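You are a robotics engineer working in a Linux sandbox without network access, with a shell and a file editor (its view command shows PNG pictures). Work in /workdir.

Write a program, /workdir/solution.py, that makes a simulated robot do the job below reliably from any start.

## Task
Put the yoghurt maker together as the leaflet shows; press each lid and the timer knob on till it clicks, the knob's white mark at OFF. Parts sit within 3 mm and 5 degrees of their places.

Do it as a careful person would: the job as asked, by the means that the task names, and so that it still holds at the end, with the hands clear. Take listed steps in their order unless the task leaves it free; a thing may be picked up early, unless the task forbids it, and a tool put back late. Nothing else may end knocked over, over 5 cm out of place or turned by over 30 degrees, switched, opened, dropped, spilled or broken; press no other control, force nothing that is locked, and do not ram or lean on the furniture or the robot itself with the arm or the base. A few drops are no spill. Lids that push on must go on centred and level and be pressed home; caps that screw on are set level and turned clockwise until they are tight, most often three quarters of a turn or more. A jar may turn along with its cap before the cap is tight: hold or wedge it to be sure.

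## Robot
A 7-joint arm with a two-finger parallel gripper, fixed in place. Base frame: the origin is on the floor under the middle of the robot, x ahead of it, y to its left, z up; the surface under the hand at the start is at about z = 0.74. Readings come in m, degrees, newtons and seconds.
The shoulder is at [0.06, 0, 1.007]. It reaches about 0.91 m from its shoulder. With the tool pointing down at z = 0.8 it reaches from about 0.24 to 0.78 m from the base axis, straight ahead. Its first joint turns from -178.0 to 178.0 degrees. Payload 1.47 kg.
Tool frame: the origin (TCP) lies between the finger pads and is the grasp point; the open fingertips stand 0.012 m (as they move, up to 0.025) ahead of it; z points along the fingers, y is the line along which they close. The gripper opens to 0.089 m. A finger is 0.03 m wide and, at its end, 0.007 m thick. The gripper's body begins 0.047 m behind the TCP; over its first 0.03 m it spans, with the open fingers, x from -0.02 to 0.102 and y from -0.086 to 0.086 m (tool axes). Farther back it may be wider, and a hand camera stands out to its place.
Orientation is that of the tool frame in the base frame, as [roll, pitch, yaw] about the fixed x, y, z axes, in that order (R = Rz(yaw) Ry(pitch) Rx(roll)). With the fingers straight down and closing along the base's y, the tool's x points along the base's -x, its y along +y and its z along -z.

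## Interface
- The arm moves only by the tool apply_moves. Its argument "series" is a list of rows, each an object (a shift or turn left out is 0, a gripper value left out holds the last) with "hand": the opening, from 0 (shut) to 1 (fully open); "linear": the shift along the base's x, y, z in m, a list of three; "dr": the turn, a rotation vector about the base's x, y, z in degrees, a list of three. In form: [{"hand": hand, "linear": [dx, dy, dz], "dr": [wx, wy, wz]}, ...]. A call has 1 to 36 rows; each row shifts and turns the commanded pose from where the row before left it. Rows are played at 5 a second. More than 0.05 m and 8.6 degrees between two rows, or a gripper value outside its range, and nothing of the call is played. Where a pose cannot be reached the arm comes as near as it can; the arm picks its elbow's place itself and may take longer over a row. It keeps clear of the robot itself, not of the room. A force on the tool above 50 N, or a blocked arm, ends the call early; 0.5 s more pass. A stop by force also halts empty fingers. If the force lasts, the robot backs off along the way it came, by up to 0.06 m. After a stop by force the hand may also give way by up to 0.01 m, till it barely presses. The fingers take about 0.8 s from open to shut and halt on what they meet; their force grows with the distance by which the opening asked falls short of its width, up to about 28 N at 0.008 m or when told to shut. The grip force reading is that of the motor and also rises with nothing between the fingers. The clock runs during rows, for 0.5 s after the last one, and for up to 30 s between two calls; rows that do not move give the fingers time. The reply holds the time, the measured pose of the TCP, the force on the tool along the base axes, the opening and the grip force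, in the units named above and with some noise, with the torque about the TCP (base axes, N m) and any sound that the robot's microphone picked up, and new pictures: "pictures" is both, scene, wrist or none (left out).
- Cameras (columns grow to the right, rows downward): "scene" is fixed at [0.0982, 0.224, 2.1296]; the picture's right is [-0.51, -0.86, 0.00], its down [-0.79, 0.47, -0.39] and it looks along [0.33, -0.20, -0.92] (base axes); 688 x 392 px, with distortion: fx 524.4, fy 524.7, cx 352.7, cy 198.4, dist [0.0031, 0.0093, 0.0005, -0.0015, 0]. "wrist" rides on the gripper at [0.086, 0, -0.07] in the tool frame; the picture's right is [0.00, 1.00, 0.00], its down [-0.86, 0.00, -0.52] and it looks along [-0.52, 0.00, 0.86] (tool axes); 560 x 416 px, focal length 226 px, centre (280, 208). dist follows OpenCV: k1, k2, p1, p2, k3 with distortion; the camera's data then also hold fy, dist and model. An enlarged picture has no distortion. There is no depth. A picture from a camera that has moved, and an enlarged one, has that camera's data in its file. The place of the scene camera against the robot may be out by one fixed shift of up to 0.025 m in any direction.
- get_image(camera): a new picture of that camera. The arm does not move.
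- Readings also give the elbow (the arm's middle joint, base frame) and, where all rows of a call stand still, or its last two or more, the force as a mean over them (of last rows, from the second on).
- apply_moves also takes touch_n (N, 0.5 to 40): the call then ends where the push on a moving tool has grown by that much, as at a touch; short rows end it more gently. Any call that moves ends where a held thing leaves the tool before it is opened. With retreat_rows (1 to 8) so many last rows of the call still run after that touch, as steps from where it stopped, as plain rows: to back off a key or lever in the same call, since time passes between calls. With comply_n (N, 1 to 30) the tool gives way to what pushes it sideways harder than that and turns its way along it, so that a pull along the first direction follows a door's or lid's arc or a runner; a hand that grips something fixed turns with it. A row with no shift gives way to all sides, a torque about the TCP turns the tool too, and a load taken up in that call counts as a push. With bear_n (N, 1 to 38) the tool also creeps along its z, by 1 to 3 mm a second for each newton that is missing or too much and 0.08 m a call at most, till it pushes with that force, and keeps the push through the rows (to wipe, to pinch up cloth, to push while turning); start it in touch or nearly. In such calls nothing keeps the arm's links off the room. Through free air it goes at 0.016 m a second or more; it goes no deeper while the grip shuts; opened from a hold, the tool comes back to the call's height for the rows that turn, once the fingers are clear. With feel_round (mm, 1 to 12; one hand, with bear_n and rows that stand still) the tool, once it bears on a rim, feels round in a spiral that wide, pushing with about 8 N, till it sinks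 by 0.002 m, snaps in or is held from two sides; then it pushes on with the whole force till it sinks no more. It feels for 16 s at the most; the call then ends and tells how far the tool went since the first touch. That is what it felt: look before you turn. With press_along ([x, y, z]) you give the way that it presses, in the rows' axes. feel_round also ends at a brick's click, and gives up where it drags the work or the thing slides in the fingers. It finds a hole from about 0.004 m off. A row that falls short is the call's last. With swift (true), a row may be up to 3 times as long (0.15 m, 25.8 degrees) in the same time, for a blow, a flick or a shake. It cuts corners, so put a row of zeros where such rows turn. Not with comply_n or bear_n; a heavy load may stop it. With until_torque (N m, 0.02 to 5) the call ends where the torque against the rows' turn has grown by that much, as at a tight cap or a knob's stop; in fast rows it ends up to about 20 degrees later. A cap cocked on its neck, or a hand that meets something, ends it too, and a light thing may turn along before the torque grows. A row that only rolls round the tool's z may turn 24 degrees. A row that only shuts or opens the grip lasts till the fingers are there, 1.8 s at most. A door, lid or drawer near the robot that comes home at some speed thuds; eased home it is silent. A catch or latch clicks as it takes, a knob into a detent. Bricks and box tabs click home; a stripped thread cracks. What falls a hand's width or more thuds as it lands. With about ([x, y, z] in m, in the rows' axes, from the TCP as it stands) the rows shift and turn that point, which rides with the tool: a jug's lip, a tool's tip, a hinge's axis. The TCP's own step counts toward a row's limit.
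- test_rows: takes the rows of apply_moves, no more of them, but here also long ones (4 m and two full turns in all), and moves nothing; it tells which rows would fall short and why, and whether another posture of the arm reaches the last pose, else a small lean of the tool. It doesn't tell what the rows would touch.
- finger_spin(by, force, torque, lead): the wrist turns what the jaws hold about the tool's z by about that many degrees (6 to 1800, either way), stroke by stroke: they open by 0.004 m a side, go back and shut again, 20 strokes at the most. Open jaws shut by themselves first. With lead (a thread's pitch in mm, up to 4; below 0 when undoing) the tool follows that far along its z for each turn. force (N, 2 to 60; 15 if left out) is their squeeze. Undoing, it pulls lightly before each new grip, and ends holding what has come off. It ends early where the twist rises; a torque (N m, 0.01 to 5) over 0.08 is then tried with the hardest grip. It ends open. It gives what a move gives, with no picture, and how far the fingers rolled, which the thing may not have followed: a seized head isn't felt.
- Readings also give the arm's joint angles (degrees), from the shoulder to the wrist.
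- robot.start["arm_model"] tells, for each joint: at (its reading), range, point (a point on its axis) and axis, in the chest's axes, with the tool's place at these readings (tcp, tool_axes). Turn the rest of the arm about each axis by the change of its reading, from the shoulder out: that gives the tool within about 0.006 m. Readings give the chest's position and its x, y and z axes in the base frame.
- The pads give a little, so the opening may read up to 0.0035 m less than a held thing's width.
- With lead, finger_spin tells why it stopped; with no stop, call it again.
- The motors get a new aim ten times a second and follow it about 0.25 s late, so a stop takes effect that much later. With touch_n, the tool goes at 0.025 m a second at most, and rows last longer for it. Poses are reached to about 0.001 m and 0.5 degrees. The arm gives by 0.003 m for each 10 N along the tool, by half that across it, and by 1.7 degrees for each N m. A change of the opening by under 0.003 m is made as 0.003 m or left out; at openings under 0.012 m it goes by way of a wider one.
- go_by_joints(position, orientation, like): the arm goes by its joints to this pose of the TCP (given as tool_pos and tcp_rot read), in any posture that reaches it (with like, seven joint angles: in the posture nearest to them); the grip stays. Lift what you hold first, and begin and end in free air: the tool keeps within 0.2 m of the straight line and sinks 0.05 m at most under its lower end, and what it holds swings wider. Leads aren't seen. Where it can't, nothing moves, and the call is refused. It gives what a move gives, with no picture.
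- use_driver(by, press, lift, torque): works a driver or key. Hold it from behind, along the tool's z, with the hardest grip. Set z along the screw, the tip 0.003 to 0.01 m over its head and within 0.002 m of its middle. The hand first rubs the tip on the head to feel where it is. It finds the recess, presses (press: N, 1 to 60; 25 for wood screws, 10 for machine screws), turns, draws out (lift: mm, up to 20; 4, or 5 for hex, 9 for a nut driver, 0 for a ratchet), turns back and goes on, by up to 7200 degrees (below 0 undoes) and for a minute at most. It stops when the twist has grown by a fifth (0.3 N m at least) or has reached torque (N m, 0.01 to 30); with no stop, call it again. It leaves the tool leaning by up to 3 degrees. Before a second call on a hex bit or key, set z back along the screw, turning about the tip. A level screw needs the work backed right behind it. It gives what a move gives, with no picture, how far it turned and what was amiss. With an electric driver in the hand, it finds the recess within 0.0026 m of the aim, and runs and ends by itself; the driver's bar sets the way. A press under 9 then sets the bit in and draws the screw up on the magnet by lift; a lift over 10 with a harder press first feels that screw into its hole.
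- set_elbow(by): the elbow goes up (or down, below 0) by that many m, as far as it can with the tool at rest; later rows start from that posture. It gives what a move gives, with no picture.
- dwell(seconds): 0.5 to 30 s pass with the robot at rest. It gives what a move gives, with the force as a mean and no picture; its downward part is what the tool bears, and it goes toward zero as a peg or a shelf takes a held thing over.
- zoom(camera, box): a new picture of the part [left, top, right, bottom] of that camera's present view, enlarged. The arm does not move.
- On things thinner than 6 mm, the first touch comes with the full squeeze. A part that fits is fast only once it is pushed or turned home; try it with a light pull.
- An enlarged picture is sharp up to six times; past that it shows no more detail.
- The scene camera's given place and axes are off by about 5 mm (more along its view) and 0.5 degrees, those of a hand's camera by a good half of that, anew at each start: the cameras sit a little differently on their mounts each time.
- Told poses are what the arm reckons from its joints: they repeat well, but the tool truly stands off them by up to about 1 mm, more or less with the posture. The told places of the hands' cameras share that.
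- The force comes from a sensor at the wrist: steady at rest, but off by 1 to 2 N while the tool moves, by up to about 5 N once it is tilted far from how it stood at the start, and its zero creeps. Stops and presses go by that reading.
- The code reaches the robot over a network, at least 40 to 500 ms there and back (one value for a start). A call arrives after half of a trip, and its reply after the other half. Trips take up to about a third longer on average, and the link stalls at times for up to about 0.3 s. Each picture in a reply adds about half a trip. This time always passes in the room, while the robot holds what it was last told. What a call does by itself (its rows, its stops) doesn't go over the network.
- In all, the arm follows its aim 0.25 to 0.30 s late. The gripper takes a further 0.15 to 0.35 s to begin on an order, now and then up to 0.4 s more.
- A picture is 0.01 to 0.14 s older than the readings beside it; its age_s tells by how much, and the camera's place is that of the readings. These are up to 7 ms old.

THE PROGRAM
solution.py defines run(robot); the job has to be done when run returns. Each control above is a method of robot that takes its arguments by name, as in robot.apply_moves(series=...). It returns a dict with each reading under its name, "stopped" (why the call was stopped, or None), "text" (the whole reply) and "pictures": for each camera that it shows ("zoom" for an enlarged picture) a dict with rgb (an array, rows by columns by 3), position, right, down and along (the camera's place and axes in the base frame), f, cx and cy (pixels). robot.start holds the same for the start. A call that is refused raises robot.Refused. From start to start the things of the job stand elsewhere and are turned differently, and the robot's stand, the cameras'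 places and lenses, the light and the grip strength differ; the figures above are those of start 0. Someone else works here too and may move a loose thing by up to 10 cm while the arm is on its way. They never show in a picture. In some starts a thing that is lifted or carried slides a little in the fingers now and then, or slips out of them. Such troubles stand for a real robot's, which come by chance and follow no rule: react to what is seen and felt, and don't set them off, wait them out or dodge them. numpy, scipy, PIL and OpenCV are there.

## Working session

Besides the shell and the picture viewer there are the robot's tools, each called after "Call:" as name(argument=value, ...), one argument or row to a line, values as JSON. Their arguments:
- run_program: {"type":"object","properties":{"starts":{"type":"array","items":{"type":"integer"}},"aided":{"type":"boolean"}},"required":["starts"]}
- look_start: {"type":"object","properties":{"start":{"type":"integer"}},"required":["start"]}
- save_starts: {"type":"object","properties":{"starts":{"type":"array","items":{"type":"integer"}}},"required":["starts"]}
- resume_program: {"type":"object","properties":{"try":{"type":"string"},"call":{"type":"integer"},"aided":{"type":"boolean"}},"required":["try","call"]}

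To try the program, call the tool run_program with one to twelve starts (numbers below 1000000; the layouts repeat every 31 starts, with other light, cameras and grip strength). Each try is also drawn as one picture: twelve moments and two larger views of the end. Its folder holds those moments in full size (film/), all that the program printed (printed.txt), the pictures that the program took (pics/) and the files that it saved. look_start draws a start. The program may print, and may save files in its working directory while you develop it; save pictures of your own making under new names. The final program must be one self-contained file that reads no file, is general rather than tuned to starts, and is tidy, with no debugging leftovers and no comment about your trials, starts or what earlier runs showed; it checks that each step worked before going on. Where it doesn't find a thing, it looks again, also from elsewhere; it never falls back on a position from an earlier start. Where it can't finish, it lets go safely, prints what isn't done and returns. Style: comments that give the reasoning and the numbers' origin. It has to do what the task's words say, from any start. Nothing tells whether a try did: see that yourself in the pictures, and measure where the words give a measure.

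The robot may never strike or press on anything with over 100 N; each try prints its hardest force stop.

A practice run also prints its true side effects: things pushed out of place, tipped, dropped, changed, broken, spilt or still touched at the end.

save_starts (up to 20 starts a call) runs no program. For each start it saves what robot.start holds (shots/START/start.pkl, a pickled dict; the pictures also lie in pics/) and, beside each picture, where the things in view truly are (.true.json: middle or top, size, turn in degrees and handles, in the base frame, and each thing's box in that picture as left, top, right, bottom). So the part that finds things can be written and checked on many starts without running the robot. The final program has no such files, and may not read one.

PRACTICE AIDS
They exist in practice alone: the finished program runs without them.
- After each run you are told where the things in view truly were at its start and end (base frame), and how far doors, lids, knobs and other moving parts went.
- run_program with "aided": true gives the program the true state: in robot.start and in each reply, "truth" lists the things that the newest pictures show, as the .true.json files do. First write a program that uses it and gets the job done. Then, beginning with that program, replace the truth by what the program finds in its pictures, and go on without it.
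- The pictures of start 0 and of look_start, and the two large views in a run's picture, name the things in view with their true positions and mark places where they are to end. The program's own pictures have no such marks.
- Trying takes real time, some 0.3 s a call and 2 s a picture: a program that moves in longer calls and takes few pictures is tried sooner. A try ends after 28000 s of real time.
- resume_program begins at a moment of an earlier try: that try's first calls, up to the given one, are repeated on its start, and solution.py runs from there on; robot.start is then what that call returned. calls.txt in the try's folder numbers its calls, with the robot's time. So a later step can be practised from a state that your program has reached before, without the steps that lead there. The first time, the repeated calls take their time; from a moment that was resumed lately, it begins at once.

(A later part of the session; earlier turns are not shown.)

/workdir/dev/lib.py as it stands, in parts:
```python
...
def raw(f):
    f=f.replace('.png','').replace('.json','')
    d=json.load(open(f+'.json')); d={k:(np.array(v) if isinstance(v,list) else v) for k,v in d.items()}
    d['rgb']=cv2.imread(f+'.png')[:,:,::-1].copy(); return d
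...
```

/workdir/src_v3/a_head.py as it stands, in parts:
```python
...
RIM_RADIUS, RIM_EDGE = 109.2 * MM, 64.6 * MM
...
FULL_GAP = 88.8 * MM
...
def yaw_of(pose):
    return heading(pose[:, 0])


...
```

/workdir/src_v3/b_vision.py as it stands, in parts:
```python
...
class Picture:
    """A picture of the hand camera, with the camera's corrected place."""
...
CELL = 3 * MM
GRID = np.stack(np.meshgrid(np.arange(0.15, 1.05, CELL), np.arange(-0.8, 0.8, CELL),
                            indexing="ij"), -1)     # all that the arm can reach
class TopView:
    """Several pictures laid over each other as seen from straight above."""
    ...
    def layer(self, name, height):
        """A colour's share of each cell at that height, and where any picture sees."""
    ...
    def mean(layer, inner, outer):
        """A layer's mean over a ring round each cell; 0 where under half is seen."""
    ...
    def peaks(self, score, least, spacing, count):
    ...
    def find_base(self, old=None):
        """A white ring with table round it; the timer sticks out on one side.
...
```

```bash
cd /workdir && sed -n 1520,1811p solution.py
```

```text
        over = heights.max() + 12 * MM - carry(hand, hand_points(width))[:, 2].min()
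        way = (UP - hand[2, 1] * hand[:3, 1]) / (1 - hand[2, 1] ** 2)     # upward along the pads
        stands, pose = self.stands(kind, part), part
        self.arm.opening = width + OPEN_TO_TAKE
        self.travel(shifted(hand, way * over + UP * (lift - over)))
        if not self.lower(lift - over):
            raise Trouble("the hand met something on its way down")
        if stands:
            pose, picture = self.locate(kind, pose, 8 * MM)
            self.arm.nudge(picture.tool, shifted(pose @ grip, UP * over))
        if not self.lower(over, way=way):
            if self.arm.pose[2, 3] > hand[2, 3] + 4 * MM:
                raise Trouble(f"the fingers met something at the {kind.name}")
            self.arm.shift(UP * 2 * MM)
        self.arm.grip(width - 10 * MM)          # the full force comes at 8 mm
        if not -4 * MM < self.arm.gap - width < 2 * MM:
            raise Trouble(f"the fingers did not close on the {kind.name}")
        if stands:      # with the table's height known, this look is more exact than any in the air
            pose, picture = self.locate(kind, pose, 4 * MM)
            grip = np.linalg.inv(pose) @ picture.tool
        self.holding, self.width = kind, width
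        self.held = self.seen_held = np.linalg.inv(grip)
        if stands:
            self.seen_held = self.fit_held(picture)[0]
        self.loose = [(other, p) for other, p in self.loose if p is not part]
        if not self.arm.shift(UP * lift, 0.02):
            raise Trouble(f"lifting the {kind.name} failed ({self.arm.stopped})")
        self.check_hold()

    def hand_for(self, goal, height=0.0):
        return shifted(goal @ np.linalg.inv(self.held), UP * height)

    def land(self, goal):
        """Lowers the held part till it touches; returns how far above the goal that was.

        The last stretch is slow, because a hard landing springs the arm outward.
        """
        def height():
            return (self.arm.pose @ self.held - goal)[2, 3]

        if height() < 4 * MM or self.lower(height() - 3 * MM, 2 * MM, 4):
            self.lower(8 * MM, 0.7 * MM, 3)
        return height()

    def push(self, force, steps, done):
        """Bears down with up to that force, in small steps, till `done()`; returns the way pushed.

        The arm bends outward under load and would drag the work along, so each
        step also yields to the sideways force. It gives by 0.3 mm for each newton.
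        """
        zero, pushed = self.arm.force, np.zeros(3)
        for _ in range(steps):
            step = ((self.arm.force - zero - UP * force) * 0.3 * MM).clip(-2 * MM, 2 * MM)
            if done() or not self.arm.shift(step, 1.2 * MM):
                break
            pushed += step
        return pushed

    def let_go(self):
        self.holding = None
        self.arm.grip(self.width + OPEN_TO_LEAVE)

    def set_down(self):
        """Puts the held part on a bare stretch of the table, upright if the grip allows."""
        kind, lift = self.holding, self.safe_height() - self.table
        goal = plan_putting(kind, self.held, self.width, self.room(), self.top_view.margin, self.rng)
        if goal is None:
            raise Trouble(f"there is no place to put the {kind.name} down")
        self.travel(self.hand_for(goal, lift))
        self.arm.nudge(self.check_hold(), self.hand_for(goal, lift))
        if not self.lower(lift - 25 * MM) or self.land(goal) > 10 * MM:
            self.loose.append((kind, goal))     # till the next survey, that spot counts as taken
            raise Trouble(f"the {kind.name} met something before it reached the table")
        self.let_go()
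        self.loose.insert(0, (kind, settled(kind, goal, self.table)))
        self.arm.shift(UP * lift, 0.02)

    def ease_on(self, goal):
        """The knob has hardly any play, but the spindle's 2 mm chamfer guides it under a light push.

        Returns how far above the goal it ends. At 18 N it would slide in the fingers.
        """
        level = self.arm.pose[2, 3] - 2.5 * MM
        pushed = self.push(8, 12, lambda: self.arm.pose[2, 3] < level)
        if self.arm.pose[2, 3] < level:
            return self.land(goal)
        self.arm.shift(-pushed, 4 * MM)
        return np.inf

    def set_in(self, spin):
        """Lowers the held part into its place, turned by `spin`, and lets go."""
        kind = self.holding
        entry, tolerance = np.array(ENTRY[kind]) * MM
        sight = self.sight_dial if kind is KNOB else self.sight_base

        def goal():
            return self.base @ self.place_of(kind) @ spin

        lift = self.safe_height() - goal()[2, 3]
        self.travel(self.hand_for(goal(), lift))
        tool = self.check_hold()
        self.arm.nudge(tool if kind is RACK else sight(), self.hand_for(goal(), lift))   # a rack hides the rim
        if not self.lower(lift - entry):
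            raise Trouble(f"the {kind.name} met something on its way down")
        tool = self.check_hold()
        self.arm.nudge(tool if kind is DOME else sight(), self.hand_for(goal(), entry))  # so does a low dome
        middle = self.arm.pose[:3, 3]
        # The fits have about 1 mm of play; if it catches on the edge, try round about.
        for offset in np.vstack([np.zeros(3), 1.3 * MM * circle(4), 2.6 * MM * circle(7)]):
            if offset.any():
                self.arm.shift(UP * 4 * MM)
                self.arm.shift((middle + offset - self.arm.pose[:3, 3]) * [1, 1, 0])
            short = self.land(goal())
            if kind is KNOB and short > tolerance:
                short = self.ease_on(goal())
            if short < -4 * MM:
                raise Trouble(f"the {kind.name} found nothing to rest on")
            if short < tolerance:
                break
        else:
            raise Trouble(f"the {kind.name} won't go in")
        self.let_go()

    def mark_error(self, goal):
        """How far the mark of the knob on the spindle is turned from OFF."""
        picture = self.view_of(KNOB, goal, 5 * MM)
        knob, _ = fit_outline([picture], KNOB, goal, [2 * MM, 2 * MM, MM, 0, 0, 0], reach=3 * MM)
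        knob = read_mark(picture, knob)
        if knob is None:
            raise Trouble("the knob is not seen on the spindle")
        return wrap(yaw_of(knob) - yaw_of(goal))

    def align_mark(self, goal):
        """The knob can roll a little between the pads. Till it is pressed on, it turns freely on the spindle."""
        for _ in range(3):
            error = self.mark_error(goal)
            if abs(error) < 1.5:
                return
            self.arm.grip(KNOB.width - 10 * MM)
            self.arm.nudge(self.arm.pose, goal @ upright(np.zeros(3), -error) @ np.linalg.inv(goal) @ self.arm.pose)
            self.let_go()

    def press_home(self, kind, pose):
        """Presses till it clicks; with the shut fingertips, since a held part would slide in the fingers first.

        Flat fingertips would turn the loose knob as the arm bends, so they lean
        both ways and meet its middle with one corner, 14 and 4 mm off their own.
        """
        top, yaw, room = carry(pose, UP * kind.height), yaw_of(self.arm.pose), self.room()
        lean = 8 * (kind is KNOB)

        def pressing(tilt, roll):
            axes = hand_axes(yaw, tilt) @ turn([roll, 0, 0])
            corner = np.append(-np.sign(axes[2, :2].round(6)) * [14 * MM, 4 * MM], fingertip(0))
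            return make_pose(top - axes @ corner, axes)

        for tilt in range(lean, STEEPEST[kind] + 1, 4):
            hand = max(pressing(tilt, lean), pressing(tilt, -lean), key=lambda hand: room.hand_clearance(hand, 0))
            above = shifted(hand, UP * 15 * MM)
            if self.arm.spare_reach(above) > 6 * MM and room.hand_clearance(hand, 0) > 2 * MM:
                break
        self.arm.rise(above[2, 3] + 3 * MM, 0.015)
        self.arm.grip(0.0)
        self.arm.go(above)
        clicks = self.arm.clicks
        self.lower(12 * MM, 2 * MM)
        pushed = self.push(PRESS_LIMIT, 26, lambda: self.arm.clicks > clicks)
        self.arm.shift(-pushed, 4 * MM)
        return self.arm.clicks > clicks

    def free_hand(self):
        """Backs away upward, and puts whatever is still held on the table."""
        self.arm.rest()
        if self.holding and self.arm.gap > self.width - 5 * MM:
            foot = hull_of(self.holding, self.arm.pose @ self.held)[:, 2].min()
            self.arm.rise(self.arm.pose[2, 3] + self.safe_height() - foot, 0.02)
            self.check_hold()
            self.set_down()
            return
        self.holding = None
        if self.arm.gap > self.arm.opening + 2 * MM:    # something else is between the fingers
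            self.arm.grip(self.arm.gap + OPEN_TO_LEAVE)
        if self.base is not None:
            self.arm.rise(self.safe_height() + 30 * MM, 0.02)

    # -------------------------------------------------------------- the steps

    def move_aside(self, kind, part):
        """Takes an awkward or fallen part to where it is easier to take; tells whether it could be gripped."""
        plan = plan_lifting(kind, part, self.room(part), self.rng, self.failures)
        if plan:
            self.take(kind, part, *plan)
            self.set_down()
        return plan is not None

    def make_way(self, kind, part):
        """Moves a part that can't go straight into its place, or else a neighbour that keeps the hand from it."""
        if self.move_aside(kind, part):
            return
        neighbours = sorted(((other, pose) for other, pose in self.loose if pose is not part),
                            key=lambda neighbour: apart(neighbour[1], part) - neighbour[0].radius)[:3]
        for group in [[neighbour] for neighbour in neighbours] + [neighbours]:
            if plan_lifting(kind, part, self.room(part, *(pose for _, pose in group)), self.rng, self.failures):
                for other, pose in group:
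                    self.examine(other, pose)
                    if self.move_aside(other, pose):
                        return
        raise Trouble(f"the hand can't get at the {kind.name}")

    def check_rack(self):
        """Every later step relies on it, and it alone has nothing that guides its turn."""
        self.rack = self.place_of(RACK)
        self.sight_base()
        if abs(yaw_of(self.rack)) > 3:
            raise Trouble("the rack is turned off its place")

    def advance(self, kind):
        """Fits the next loose part of this kind, or does one move that leads to that."""
        part = next((pose for other, pose in self.loose if other is kind), None)
        if part is None:
            raise Trouble(f"no {kind.name} was found")
        self.examine(kind, part)
        goal = self.base @ self.place_of(kind)
        miss = np.linalg.norm(carry(part, kind.middle) - carry(goal, kind.middle))
        if kind in (JAR, LID, DOME) and miss < 4 * MM and lean_of(part) < 10:
            # It has slipped into its place by itself, and is round, so its turn doesn't matter.
            self.loose = [(other, pose) for other, pose in self.loose if pose is not part]
        else:
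            plan = self.stands(kind, part) and plan_fitting(kind, part, goal, self.room(part), STEEPEST[kind])
            if not plan:
                self.make_way(kind, part)
                return
            self.take(kind, part, plan[0], kind.width)
            self.set_in(plan[1])
        goal = self.base @ self.place_of(kind)
        if kind is KNOB:
            self.align_mark(goal)
        if kind in (LID, KNOB) and not (self.press_home(kind, goal) or self.press_home(kind, goal)):
            if self.failures < 4:
                raise Trouble(f"the {kind.name} has not clicked")
            self.undone.append(f"a {kind.name} is on but has not clicked")
        self.arm.rise(max(self.safe_height(), goal[2, 3] + kind.height + 18 * MM) + 30 * MM, 0.02)
        if kind is RACK:
            self.check_rack()
        self.fitted.append((kind, self.place_of(kind)))
        self.failures = 0

    def fit_all(self, kind):
        """One step of the leaflet; tells whether it is done. After any trouble all is looked at anew."""
        fresh, rounds = False, 0
        while self.count(kind) < kind.count and rounds < MOST_ROUNDS:
            before = self.count(kind)
            try:
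                if not fresh:
                    self.free_hand()
                    self.survey(kind)
                fresh = True
                self.advance(kind)
            except SETBACKS as why:
                print(f"Looking again: {why}.")
                fresh, self.failures = False, self.failures + 1
            rounds = 0 if self.count(kind) > before else rounds + 1
        return self.count(kind) == kind.count

    def check_mark(self):
        """The last look. The knob is not turned any more, since that would set the timer."""
        with suppress(*SETBACKS):
            self.arm.grip(FULL_GAP)
            if abs(self.mark_error(self.base @ self.place_of(KNOB))) < 5:
                return
        self.undone.append("the knob's mark is not seen at OFF")

    def withdraw(self):
        """Leaves the hand empty and well clear of everything."""
        for _ in range(3):
            with suppress(*SETBACKS):
                self.free_hand()
        with suppress(Trouble):
            if self.holding:    # no place was found for it, so it goes down where it is
                self.lower(self.arm.pose[2, 3] - self.table)
                self.let_go()
            self.arm.rise(self.table + 0.3)


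def run(robot):
    job = Job(robot)
    if all(job.fit_all(kind) for kind in KINDS):
        job.check_mark()
    job.withdraw()
    job.undone += [f"{kind.count - job.count(kind)} x {kind.name} not in place"
                   for kind in KINDS if job.count(kind) < kind.count]
    print("Not done: " + "; ".join(job.undone) + "." if job.undone else "The yoghurt maker is put together.")
```

```bash
cd /workdir && cmp solution.py safe/solution_026.py && echo "solution.py is the tested clean build"; for s in 22 23 24 25 26 27; do echo "-- $s"; cat runs/027_start$s/printed.txt; done
```

```text
solution.py is the tested clean build
-- 22
The yoghurt maker is put together.
-- 23
Looking again: the base was not found.
The yoghurt maker is put together.
-- 24
The yoghurt maker is put together.
-- 25
The yoghurt maker is put together.
-- 26
The yoghurt maker is put together.
-- 27
The yoghurt maker is put together.
```

```bash
cd /workdir && ls runs/027_start23 && ls runs/027_start23/pics | wc -l && head -70 runs/027_start23/calls.txt | cut -c1-170
```

```text
calls.txt
film
film.png
pics
printed.txt
solution.py
314
1 1.1 s apply_moves
2 4.7 s go_by_joints
3 5.7 s apply_moves
4 5.8 s get_image
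5 8.7 s apply_moves
6 8.9 s get_image
7 11.8 s apply_moves
8 12.0 s get_image
9 18.1 s apply_moves
10 18.3 s zoom
11 18.6 s zoom
12 21.9 s apply_moves
13 22.1 s zoom
14 22.4 s zoom
15 26.8 s apply_moves
16 27.0 s zoom
17 27.3 s zoom
18 30.5 s apply_moves
19 30.7 s zoom
20 31.0 s zoom
21 33.7 s apply_moves
22 35.2 s apply_moves
23 38.4 s go_by_joints
24 39.3 s apply_moves
25 39.5 s get_image
26 42.4 s apply_moves
27 42.6 s get_image
28 45.4 s apply_moves
29 45.6 s get_image
30 49.6 s apply_moves
31 49.7 s zoom
32 50.0 s zoom
33 53.2 s apply_moves
34 53.4 s zoom
35 53.7 s zoom
36 58.1 s apply_moves
37 58.4 s zoom
38 58.7 s zoom
39 61.9 s apply_moves
40 62.1 s zoom
41 62.5 s zoom
42 68.7 s apply_moves
43 68.9 s zoom
44 70.9 s apply_moves
45 75.1 s apply_moves
46 75.2 s zoom
47 76.3 s apply_moves
48 78.9 s apply_moves
49 80.2 s apply_moves
50 80.4 s zoom
51 82.7 s apply_moves
52 82.9 s zoom
53 85.5 s apply_moves
54 85.7 s zoom
55 86.7 s apply_moves
56 90.2 s apply_moves
57 90.4 s zoom
58 90.8 s zoom
59 91.8 s apply_moves
60 95.0 s apply_moves
61 97.1 s apply_moves
62 99.0 s apply_moves
63 100.3 s apply_moves
64 100.5 s zoom
65 101.8 s apply_moves
66 103.7 s apply_moves
67 106.0 s go_by_joints
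68 107.5 s apply_moves
69 107.6 s get_image
70 110.5 s apply_moves
```

View /workdir/runs/027_start23/film.png

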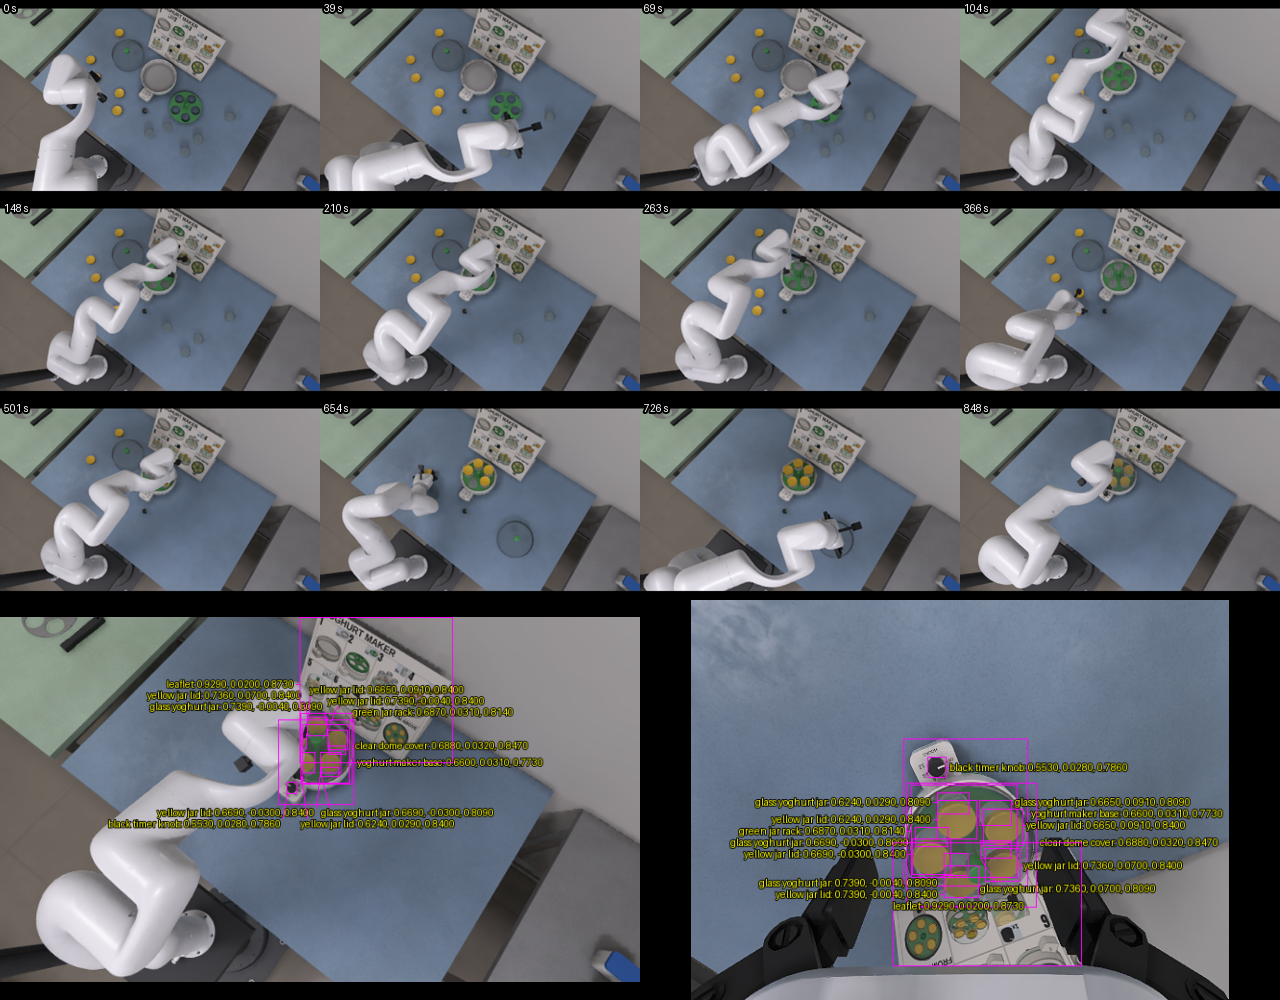

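```bash
cd /workdir && ls runs/027_start23/pics | head -30 && python3 - <<'E'
import cv2,glob,numpy as np
fs=sorted(f for f in glob.glob('runs/027_start23/pics/*.png') if 'scene' not in f)
print(fs[:24])
ims=[cv2.resize(cv2.imread(f),(280,208)) for f in fs[:24]]
for im,f in zip(ims,fs): cv2.putText(im,f.split('/')[-1],(4,14),0,0.45,(0,255,255),1)
rows=[np.hstack(ims[i:i+6]) for i in range(0,24,6)]
cv2.imwrite('v/a.png',np.vstack(rows))
E
```

```text
000_scene.json
000_scene.png
000_wrist.json
000_wrist.png
005_wrist.json
005_wrist.png
007_wrist.json
007_wrist.png
010_wrist.json
010_wrist.png
013_zoom.json
013_zoom.png
014_zoom.json
014_zoom.png
016_zoom.json
016_zoom.png
017_zoom.json
017_zoom.png
020_zoom.json
020_zoom.png
021_zoom.json
021_zoom.png
023_zoom.json
023_zoom.png
024_zoom.json
024_zoom.png
031_wrist.json
031_wrist.png
033_wrist.json
033_wrist.png
['runs/027_start23/pics/000_wrist.png', 'runs/027_start23/pics/005_wrist.png', 'runs/027_start23/pics/007_wrist.png', 'runs/027_start23/pics/010_wrist.png', 'runs/027_start23/pics/013_zoom.png', 'runs/027_start23/pics/014_zoom.png', 'runs/027_start23/pics/016_zoom.png', 'runs/027_start23/pics/017_zoom.png', 'runs/027_start23/pics/020_zoom.png', 'runs/027_start23/pics/021_zoom.png', 'runs/027_start23/pics/023_zoom.png', 'runs/027_start23/pics/024_zoom.png', 'runs/027_start23/pics/031_wrist.png', 'runs/027_start23/pics/033_wrist.png', 'runs/027_start23/pics/036_wrist.png', 'runs/027_start23/pics/038_zoom.png', 'runs/027_start23/pics/039_zoom.png', 'runs/027_start23/pics/042_zoom.png', 'runs/027_start23/pics/043_zoom.png', 'runs/027_start23/pics/045_zoom.png', 'runs/027_start23/pics/047_zoom.png', 'runs/027_start23/pics/049_zoom.png', 'runs/027_start23/pics/050_zoom.png', 'runs/027_start23/pics/053_zoom.png']
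```

View /workdir/v/a.png

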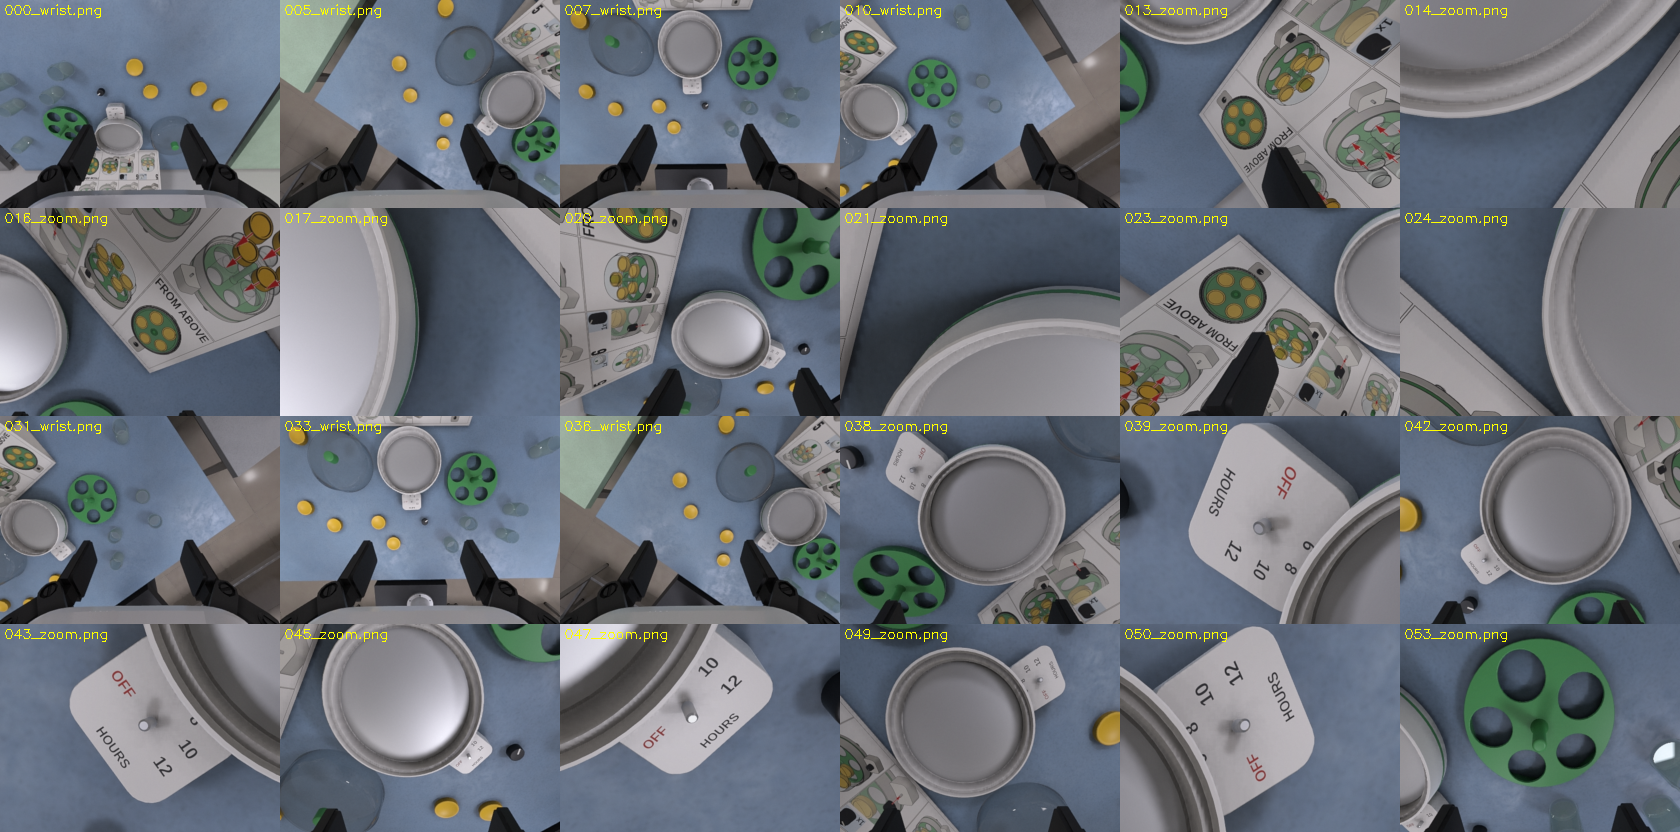

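```bash
cd /workdir && cat runs/027_start23/pics/005_wrist.json | head -40; cat dev/lib.py | head -70; ls runs | tr '\n' ' '
```

```text
{"position": [0.5116, 0.3534, 1.2173], "right": [0.6142, -0.7892, 0.0032], "down": [-0.7793, -0.6058, 0.1603], "along": [-0.1247, -0.1009, -0.9871], "f": 225.8, "cx": 280.0, "cy": 208.0, "age_s": 0.052}import json,glob,pickle,time,sys
for f in ('a_head','b_vision'): exec(compile(open(f'/workdir/src/{f}.py').read(),f,'exec'))
np.set_printoptions(precision=2,suppress=True,linewidth=200)
def raw(f):
    f=f.replace('.png','').replace('.json','')
    d=json.load(open(f+'.json')); d={k:(np.array(v) if isinstance(v,list) else v) for k,v in d.items()}
    d['rgb']=cv2.imread(f+'.png')[:,:,::-1].copy(); return d
NAME={'rack':'rack','jar':'jar','lid':'lid','cover':'dome','knob':'knob','base':'base','leaflet':'leaflet'}
def truth(T):
    out={}
    for t in T:
        n=NAME.get(t['name'].split()[-1]); c=np.array(t['centre'],float); c[2]=t['foot_top_z'][0]
        if n=='base': a=np.radians(t['yaw']-90); c[:2]-=0.0272*np.array([np.cos(a),np.sin(a)])
        out.setdefault(n,[]).append(upright(c,t['yaw']-90))
    return out
def overlay(pic,kind,pose):
    im=pic.rgb.astype(np.uint8).copy(); pts,_=outline(pic,kind,pose)
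    for p in pic.project(carry(pose,pts)): cv2.circle(im,(int(p[0]),int(p[1])),1,(255,0,0),-1)
    return im
MS=np.array([3*MM]*3+[0.4]*3)
def load(run):
    f=open(run+'/rec.pkl','rb'); out=[]
    while True:
        try: n,k,r=pickle.load(f)
        except EOFError: return out
        for p in (r.get('pictures') or {}).values(): p['rgb']=cv2.imdecode(p['rgb'],-1)
        out.append((n,k,r))
def alltruth(R):
    T={}
    for n,k,r in R:
        for name,ps in truth(r.get('truth') or []).items():
            for p in ps:
                L=T.setdefault(name,[])
                if all(apart(p,q)>0.01 for q in L): L.append(p)
    return T
KN={k.name:k for k in KINDS}; KN[None]=None
class Run:
    def __init__(s,run):
        s.d=sorted(glob.glob(f'runs/{run}*'))[0]; s.R=load(s.d); s.base,s.m,s.tc=pickle.load(open(s.d+'/cal.pkl','rb')); s.K={}
        f=open(s.d+'/keep.pkl','rb')
        while True:
            try: k=pickle.load(f); s.K[k[-1]]=k
            except EOFError: break
    def pic(s,n):
        gap=[x[2]['finger_gap'] for x in s.R[:n] if 'finger_gap' in x[2]][-1]
        return Picture(list(s.R[n][2]['pictures'].values())[0],s.m,gap,s.tc)
002_start0 003_start0 004_start3 005_start0 005_start1 005_start11 005_start13 005_start14 005_start15 005_start2 005_start4 005_start5 005_start6 005_start8 005_start9 006_start7 007_start7 008_start7 009_start7 010_start0 010_start1 010_start2 010_start9 011_start12 011_start13 011_start3 011_start4 011_start5 011_start6 011_start8 012_start0 012_start13 012_start3 012_start9 013_start1 013_start10 013_start2 013_start4 013_start5 013_start6 013_start7 013_start8 014_start1 014_start10 014_start13 014_start6 015_start10 015_start13 015_start6 016_start10 016_start13 016_start6 017_start11 017_start12 017_start14 017_start15 018_start10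 018_start13 018_start15 019_start13 019_start44 020_start33 020_start35 020_start36 020_start38 020_start39 020_start41 020_start44 020_start45 021_start62 021_start64 021_start69 021_start71 021_start73 021_start76 022_start33 022_start36 022_start38 022_start39 022_start44 022_start45 023_start33 024_start63 024_start65 024_start66 024_start67 024_start68 024_start72 024_start74 024_start77 025_start1002 025_start101 025_start103 025_start105 025_start106 025_start108 025_start93 025_start94 025_start96 025_start97 025_start98 025_start99 026_start16 026_start17 026_start18 026_start19 026_start20 026_start21 027_start22 027_start23 027_start24 027_start25 027_start26 027_start27 
```

```bash
cd /workdir && cat > dev/t_base.py <<'E'
exec(open('/workdir/dev/lib.py').read())
import os
from multiprocessing import Pool
def first(run,skip=0):
    fs=[f for f in sorted(glob.glob(run+'/pics/*_wrist.png')) if not f.endswith('000_wrist.png')][skip:skip+3]
    return [Picture(raw(f),np.zeros(6),FULL_GAP) for f in fs]
def one(run):
    try: P=first(run)
    except Exception as e: return run,None
    if len(P)<3: return run,None
    tv=TopView(P,0.74)
    white=tv.layer("white",RIM_EDGE); table=tv.layer("table",RIM_EDGE)
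    a,b,c=tv.mean(white,0.095,0.108),tv.mean(table,0.114,0.13),1-tv.mean(table,0,0.095)
    score=a*b*c
    out=[]
    for p in tv.peaks(score,0.05,0.1,3):
        i,j=np.round((p[:2]-GRID[0,0])/CELL).astype(int)
        out.append("(%.2f %.2f) %.2f [%.2f %.2f %.2f]"%(p[0],p[1],cv2.GaussianBlur(score.astype(np.float32),(0,0),1.0)[i,j],a[i,j],b[i,j],c[i,j]))
    B=tv.find_base()
    return run,"  ".join(out)+"  -> "+("None" if B is None else "%.3f %.3f %.0f"%(B[0,3],B[1,3],yaw_of(B)))
if __name__=="__main__":
    runs=[r for r in sorted(glob.glob('runs/*')) if r[5:8]>='013']
    with Pool(4) as p:
        for r,s in p.imap(one,runs): print(r[5:].ljust(14),s)
E
nproc; time python3 dev/t_base.py
```

```text
2
013_start1     (0.66 -0.05) 0.73 [1.00 0.77 1.00]  (0.89 0.10) 0.53 [0.81 0.66 1.00]  (0.87 -0.15) 0.44 [0.65 0.72 0.97]  -> 0.656 -0.053 -166
013_start10    (0.63 0.08) 0.74 [0.99 0.79 1.00]  (0.90 -0.06) 0.53 [0.84 0.64 1.00]  (0.87 0.18) 0.43 [0.67 0.68 0.96]  -> 0.629 0.075 180
013_start2     (0.63 0.03) 0.75 [1.00 0.78 1.00]  (0.88 0.12) 0.54 [0.77 0.73 0.99]  (0.88 -0.12) 0.52 [0.75 0.71 1.00]  -> 0.627 0.030 178
013_start4     (0.63 0.07) 0.75 [1.00 0.79 1.00]  (0.89 -0.06) 0.51 [0.87 0.60 1.00]  (0.87 0.18) 0.43 [0.66 0.68 0.96]  -> 0.626 0.071 -179
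013_start5     (0.63 0.02) 0.72 [0.99 0.77 1.00]  (0.89 -0.11) 0.52 [0.78 0.68 1.00]  (0.88 0.14) 0.53 [0.76 0.72 0.99]  -> 0.629 0.021 180
013_start6     (0.62 0.03) 0.75 [1.00 0.78 1.00]  (0.89 -0.11) 0.56 [0.85 0.68 1.00]  (0.88 0.13) 0.54 [0.77 0.73 0.99]  -> 0.624 0.032 -179
013_start7     (0.62 0.02) 0.72 [0.99 0.77 1.00]  (0.89 -0.10) 0.57 [0.88 0.68 1.00]  (0.88 0.14) 0.53 [0.78 0.70 0.99]  -> 0.625 0.023 -180
013_start8     (0.63 -0.08) 0.70 [0.99 0.75 1.00]  (0.90 0.08) 0.53 [0.87 0.62 1.00]  (0.87 -0.16) 0.40 [0.63 0.67 0.95]  -> 0.632 -0.082 -180
014_start1     (0.66 -0.05) 0.74 [1.00 0.77 1.00]  (0.89 0.10) 0.54 [0.82 0.67 1.00]  (0.87 -0.15) 0.43 [0.63 0.72 0.96]  -> 0.656 -0.054 -166
014_start10    (0.63 0.08) 0.74 [0.99 0.78 1.00]  (0.90 -0.06) 0.52 [0.87 0.61 1.00]  (0.87 0.18) 0.44 [0.70 0.66 0.97]  -> 0.629 0.076 180
014_start13    (0.70 -0.04) 0.71 [0.97 0.77 1.00]  (0.90 0.10) 0.37 [0.54 0.81 0.88]  (0.20 0.39) 0.31 [0.74 0.42 1.00]  -> 0.696 -0.040 180
014_start6     (0.62 0.03) 0.74 [1.00 0.77 1.00]  (0.89 -0.11) 0.55 [0.85 0.68 1.00]  (0.88 0.14) 0.54 [0.77 0.73 0.99]  -> 0.624 0.032 -179
015_start10    (0.63 0.08) 0.74 [0.99 0.78 1.00]  (0.90 -0.06) 0.52 [0.85 0.62 1.00]  (0.87 0.18) 0.44 [0.70 0.66 0.97]  -> 0.629 0.076 180
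015_start13    (0.70 -0.04) 0.71 [0.98 0.76 1.00]  (0.90 0.10) 0.38 [0.55 0.82 0.88]  (0.20 0.38) 0.31 [0.72 0.43 1.00]  -> 0.696 -0.039 180
015_start6     (0.62 0.03) 0.74 [1.00 0.77 1.00]  (0.88 0.14) 0.54 [0.77 0.73 0.99]  (0.89 -0.11) 0.54 [0.79 0.70 1.00]  -> 0.623 0.032 -179
016_start10    (0.63 0.08) 0.75 [0.99 0.79 1.00]  (0.90 -0.06) 0.49 [0.82 0.62 1.00]  (0.88 0.18) 0.45 [0.74 0.63 0.98]  -> 0.629 0.076 180
016_start13    (0.70 -0.04) 0.71 [0.98 0.76 1.00]  (0.90 0.10) 0.38 [0.55 0.82 0.88]  (0.20 0.38) 0.31 [0.74 0.42 1.00]  -> 0.696 -0.039 179
016_start6     (0.62 0.03) 0.74 [1.00 0.77 1.00]  (0.89 -0.11) 0.55 [0.85 0.68 1.00]  (0.88 0.14) 0.54 [0.77 0.73 0.99]  -> 0.624 0.032 -179
017_start11    (0.63 0.02) 0.72 [0.99 0.75 1.00]  (0.88 0.12) 0.53 [0.79 0.69 1.00]  (0.88 -0.13) 0.52 [0.78 0.68 1.00]  -> 0.628 0.019 180
017_start12    (0.65 0.02) 0.71 [0.99 0.75 1.00]  (0.88 0.13) 0.51 [0.69 0.78 0.98]  (0.88 -0.12) 0.49 [0.69 0.74 0.97]  -> 0.647 0.021 179
017_start14    (0.67 0.02) 0.69 [0.99 0.73 1.00]  (0.89 -0.10) 0.54 [0.82 0.68 1.00]  (0.88 0.14) 0.52 [0.75 0.72 0.98]  -> 0.666 0.024 -179
017_start15    (0.63 0.12) 0.72 [0.95 0.79 1.00]  (0.89 -0.03) 0.45 [0.79 0.58 1.00]  (0.89 0.23) 0.39 [0.88 0.45 1.00]  -> 0.625 0.120 -180
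018_start10    (0.63 0.08) 0.74 [0.99 0.78 1.00]  (0.90 -0.06) 0.51 [0.85 0.62 1.00]  (0.87 0.18) 0.44 [0.70 0.66 0.97]  -> 0.629 0.076 180
018_start13    (0.70 -0.04) 0.71 [0.97 0.77 1.00]  (0.90 0.10) 0.38 [0.55 0.81 0.88]  (0.20 0.38) 0.31 [0.73 0.42 1.00]  -> 0.696 -0.040 178
018_start15    (0.63 0.12) 0.72 [0.95 0.79 1.00]  (0.89 -0.03) 0.46 [0.80 0.59 1.00]  (0.89 0.23) 0.39 [0.88 0.44 1.00]  -> 0.625 0.120 -180
019_start13    (0.70 -0.04) 0.71 [0.98 0.76 1.00]  (0.90 0.10) 0.37 [0.54 0.83 0.88]  (0.49 -0.72) 0.31 [0.71 0.45 0.98]  -> 0.696 -0.039 179
019_start44    (0.70 -0.04) 0.70 [0.97 0.77 1.00]  (0.90 0.09) 0.34 [0.51 0.79 0.85]  (0.48 -0.72) 0.32 [0.72 0.45 0.98]  -> 0.696 -0.045 179
020_start33    (0.63 0.03) 0.74 [1.00 0.77 1.00]  (0.88 0.13) 0.55 [0.77 0.74 1.00]  (0.89 -0.12) 0.52 [0.75 0.71 1.00]  -> 0.629 0.030 178
020_start35    (0.63 0.07) 0.74 [0.99 0.78 1.00]  (0.90 -0.07) 0.53 [0.91 0.60 1.00]  (0.87 0.18) 0.41 [0.64 0.70 0.94]  -> 0.628 0.070 -180
020_start36    (0.63 0.02) 0.70 [0.99 0.75 1.00]  (0.89 -0.10) 0.52 [0.77 0.70 1.00]  (0.88 0.14) 0.49 [0.69 0.73 0.97]  -> 0.632 0.022 180
020_start38    (0.63 0.02) 0.73 [0.99 0.77 1.00]  (0.89 -0.10) 0.52 [0.78 0.69 1.00]  (0.88 0.14) 0.52 [0.76 0.70 0.99]  -> 0.630 0.023 180
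020_start39    (0.63 -0.08) 0.74 [1.00 0.77 1.00]  (0.90 0.08) 0.55 [0.90 0.63 1.00]  (0.87 -0.16) 0.41 [0.64 0.66 0.97]  -> 0.630 -0.080 -180
020_start41    (0.63 0.07) 0.71 [0.93 0.78 1.00]  (0.89 -0.07) 0.49 [0.85 0.59 0.99]  (0.87 0.18) 0.44 [0.68 0.68 0.97]  -> 0.626 0.066 -179
020_start44    (0.70 -0.04) 0.70 [0.96 0.77 1.00]  (0.90 0.09) 0.33 [0.50 0.82 0.84]  (0.48 -0.72) 0.32 [0.73 0.44 0.98]  -> 0.696 -0.044 180
020_start45    (0.67 0.02) 0.65 [0.96 0.72 1.00]  (0.89 0.14) 0.54 [0.78 0.72 0.99]  (0.89 -0.11) 0.49 [0.72 0.70 1.00]  -> 0.668 0.024 -179
021_start62    (0.63 0.02) 0.68 [0.94 0.76 1.00]  (0.89 -0.11) 0.53 [0.77 0.71 1.00]  (0.87 0.15) 0.47 [0.66 0.77 0.95]  -> 0.630 0.022 -180
021_start64    (0.63 0.03) 0.73 [1.00 0.76 1.00]  (0.88 0.13) 0.53 [0.73 0.76 0.99]  (0.88 -0.12) 0.51 [0.73 0.72 0.99]  -> 0.631 0.029 178
021_start69    (0.63 0.02) 0.73 [1.00 0.77 1.00]  (0.89 -0.10) 0.55 [0.84 0.69 1.00]  (0.88 0.14) 0.48 [0.69 0.74 0.97]  -> 0.629 0.022 180
021_start71    (0.68 0.03) 0.57 [0.99 0.61 1.00]  (0.89 -0.11) 0.52 [0.78 0.70 1.00]  (0.88 0.14) 0.46 [0.74 0.66 0.99]  -> 0.681 0.029 -176
021_start73    (0.64 0.02) 0.71 [1.00 0.74 1.00]  (0.88 0.12) 0.53 [0.72 0.76 0.98]  (0.88 -0.12) 0.48 [0.65 0.79 0.96]  -> 0.638 0.024 -180
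021_start76    (0.66 0.03) 0.66 [0.97 0.71 1.00]  (0.89 -0.10) 0.55 [0.83 0.69 1.00]  (0.88 0.14) 0.51 [0.72 0.73 0.98]  -> 0.664 0.027 -179
022_start33    (0.63 0.03) 0.73 [1.00 0.77 1.00]  (0.88 0.13) 0.55 [0.79 0.72 1.00]  (0.88 -0.12) 0.52 [0.75 0.71 1.00]  -> 0.629 0.030 178
022_start36    (0.63 0.02) 0.70 [0.99 0.75 1.00]  (0.89 -0.10) 0.51 [0.72 0.72 1.00]  (0.88 0.14) 0.47 [0.66 0.76 0.96]  -> 0.632 0.022 180
022_start38    (0.63 0.02) 0.73 [0.99 0.77 1.00]  (0.89 -0.10) 0.54 [0.83 0.67 1.00]  (0.88 0.14) 0.51 [0.76 0.70 0.99]  -> 0.630 0.023 180
022_start39    (0.63 -0.08) 0.74 [1.00 0.76 1.00]  (0.90 0.08) 0.52 [0.87 0.62 1.00]  (0.87 -0.16) 0.41 [0.63 0.67 0.96]  -> 0.631 -0.081 -180
022_start44    (0.70 -0.04) 0.70 [0.96 0.76 1.00]  (0.90 0.09) 0.33 [0.50 0.82 0.83]  (0.48 -0.72) 0.32 [0.73 0.44 0.98]  -> 0.696 -0.044 180
022_start45    (0.67 0.02) 0.66 [0.96 0.72 1.00]  (0.88 0.14) 0.51 [0.73 0.72 0.99]  (0.89 -0.11) 0.50 [0.73 0.70 1.00]  -> 0.668 0.024 -180
023_start33    None
024_start63    (0.66 -0.05) 0.74 [1.00 0.77 1.00]  (0.90 0.10) 0.54 [0.86 0.65 1.00]  (0.88 -0.15) 0.45 [0.67 0.70 0.97]  -> 0.660 -0.052 -167
024_start65    (0.63 0.02) 0.70 [0.97 0.76 1.00]  (0.89 -0.11) 0.51 [0.72 0.73 0.99]  (0.88 0.14) 0.47 [0.66 0.76 0.96]  -> 0.632 0.021 -180
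024_start66    (0.63 0.07) 0.73 [0.99 0.77 1.00]  (0.90 -0.06) 0.53 [0.84 0.64 1.00]  (0.87 0.18) 0.42 [0.65 0.69 0.94]  -> 0.631 0.073 -179
024_start67    (0.63 0.02) 0.74 [1.00 0.77 1.00]  (0.89 -0.10) 0.54 [0.80 0.70 1.00]  (0.87 0.14) 0.49 [0.68 0.76 0.96]  -> 0.630 0.021 -180
024_start68    (0.62 0.04) 0.75 [0.99 0.79 1.00]  (0.89 -0.11) 0.56 [0.83 0.69 1.00]  (0.88 0.14) 0.53 [0.76 0.72 0.99]  -> 0.624 0.036 -178
024_start72    (0.63 0.07) 0.75 [1.00 0.78 1.00]  (0.90 -0.07) 0.54 [0.86 0.64 1.00]  (0.87 0.18) 0.42 [0.64 0.70 0.95]  -> 0.632 0.070 180
024_start74    (0.64 0.02) 0.73 [1.00 0.76 1.00]  (0.88 0.13) 0.55 [0.78 0.72 0.99]  (0.89 -0.12) 0.51 [0.70 0.74 0.99]  -> 0.642 0.023 180
024_start77    (0.63 0.12) 0.73 [0.98 0.78 1.00]  (0.90 -0.02) 0.45 [0.81 0.58 1.00]  (0.89 0.24) 0.38 [0.84 0.46 1.00]  -> 0.628 0.123 180
025_start1002  (0.63 0.07) 0.73 [1.00 0.76 1.00]  (0.90 -0.06) 0.51 [0.86 0.61 1.00]  (0.87 0.19) 0.43 [0.68 0.66 0.97]  -> 0.631 0.073 -180
025_start101   (0.63 -0.08) 0.73 [1.00 0.76 1.00]  (0.90 0.08) 0.55 [0.91 0.62 1.00]  (0.87 -0.17) 0.40 [0.63 0.67 0.96]  -> 0.633 -0.083 -179
025_start103   (0.63 0.07) 0.75 [0.99 0.79 1.00]  (0.90 -0.06) 0.54 [0.86 0.64 1.00]  (0.87 0.18) 0.41 [0.62 0.71 0.93]  -> 0.630 0.073 -179
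025_start105   (0.64 0.02) 0.71 [0.97 0.76 1.00]  (0.88 0.12) 0.55 [0.80 0.71 1.00]  (0.88 -0.12) 0.52 [0.76 0.71 1.00]  -> 0.638 0.021 180
025_start106   (0.70 -0.04) 0.73 [1.00 0.76 1.00]  (0.48 -0.73) 0.31 [0.69 0.46 0.98]  (0.20 0.39) 0.31 [0.71 0.43 1.00]  -> 0.704 -0.044 180
025_start108   (0.63 0.12) 0.74 [0.99 0.78 1.00]  (0.90 -0.03) 0.44 [0.77 0.58 1.00]  (0.89 0.23) 0.38 [0.76 0.50 0.99]  -> 0.634 0.120 180
025_start93    (0.63 0.02) 0.72 [1.00 0.76 1.00]  (0.89 -0.10) 0.51 [0.77 0.70 1.00]  (0.88 0.14) 0.49 [0.69 0.73 0.97]  -> 0.632 0.019 180
025_start94    (0.66 -0.05) 0.70 [0.95 0.77 1.00]  (0.89 0.10) 0.53 [0.84 0.66 1.00]  (0.88 -0.15) 0.47 [0.68 0.72 0.98]  -> 0.656 -0.053 -167
025_start96    (0.63 0.02) 0.70 [0.98 0.75 1.00]  (0.89 -0.10) 0.52 [0.79 0.67 1.00]  (0.88 0.14) 0.50 [0.73 0.71 0.99]  -> 0.632 0.022 -179
025_start97    (0.63 0.07) 0.74 [1.00 0.77 1.00]  (0.90 -0.07) 0.52 [0.84 0.64 1.00]  (0.87 0.18) 0.41 [0.64 0.69 0.94]  -> 0.633 0.070 180
025_start98    (0.63 0.03) 0.73 [1.00 0.76 1.00]  (0.89 -0.10) 0.54 [0.77 0.71 1.00]  (0.88 0.14) 0.48 [0.66 0.78 0.95]  -> 0.632 0.025 180
025_start99    (0.63 0.03) 0.74 [1.00 0.77 1.00]  (0.89 -0.11) 0.54 [0.79 0.70 1.00]  (0.88 0.14) 0.49 [0.69 0.74 0.97]  -> 0.627 0.033 -178
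026_start16    (0.61 -0.07) 0.73 [0.99 0.78 1.00]  (0.90 0.06) 0.53 [0.87 0.62 1.00]  (0.87 -0.18) 0.39 [0.64 0.65 0.96]  -> 0.614 -0.071 -177
026_start17    (0.63 0.02) 0.70 [0.98 0.75 1.00]  (0.89 -0.11) 0.51 [0.71 0.73 0.99]  (0.87 0.14) 0.47 [0.64 0.80 0.94]  -> 0.632 0.022 -180
026_start18    (0.70 -0.02) 0.63 [1.00 0.66 1.00]  (0.90 0.09) 0.34 [0.58 0.70 0.92]  (0.20 0.38) 0.31 [0.70 0.45 1.00]  -> 0.702 -0.021 179
026_start19    (0.63 0.02) 0.73 [1.00 0.77 1.00]  (0.89 -0.11) 0.52 [0.75 0.70 1.00]  (0.88 0.14) 0.49 [0.67 0.78 0.96]  -> 0.631 0.018 180
026_start20    (0.63 0.02) 0.74 [0.99 0.78 1.00]  (0.89 -0.11) 0.54 [0.78 0.71 1.00]  (0.88 0.14) 0.51 [0.72 0.74 0.98]  -> 0.629 0.019 -180
026_start21    (0.68 -0.09) 0.66 [0.99 0.70 1.00]  (0.90 0.05) 0.54 [0.91 0.61 1.00]  (0.19 -0.39) 0.29 [0.47 0.62 1.00]  -> 0.675 -0.086 -169
027_start22    (0.65 0.01) 0.72 [1.00 0.74 1.00]  (0.89 0.05) 0.52 [0.92 0.59 1.00]  (0.88 -0.20) 0.38 [0.79 0.49 1.00]  -> 0.649 0.007 171
027_start23    (0.89 -0.10) 0.54 [0.84 0.66 1.00]  (0.69 0.04) 0.54 [0.99 0.57 1.00]  (0.88 0.15) 0.40 [0.75 0.55 0.99]  -> 0.894 -0.104 154
027_start24    (0.64 0.02) 0.73 [1.00 0.76 1.00]  (0.89 -0.11) 0.52 [0.77 0.69 1.00]  (0.88 0.14) 0.48 [0.67 0.76 0.96]  -> 0.644 0.023 -179
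027_start25    (0.63 0.01) 0.73 [0.99 0.77 1.00]  (0.88 0.13) 0.57 [0.84 0.70 1.00]  (0.88 -0.12) 0.52 [0.78 0.69 1.00]  -> 0.627 0.015 180
027_start26    (0.65 0.03) 0.70 [1.00 0.73 1.00]  (0.89 -0.10) 0.55 [0.84 0.67 1.00]  (0.88 0.15) 0.51 [0.76 0.69 0.99]  -> 0.653 0.028 -180
027_start27    (0.63 0.02) 0.73 [1.00 0.77 1.00]  (0.89 -0.10) 0.55 [0.86 0.70 1.00]  (0.87 0.14) 0.47 [0.67 0.74 0.96]  -> 0.628 0.025 -180
real	0m17.574s
user	0m29.138s
sys	0m5.329s
```

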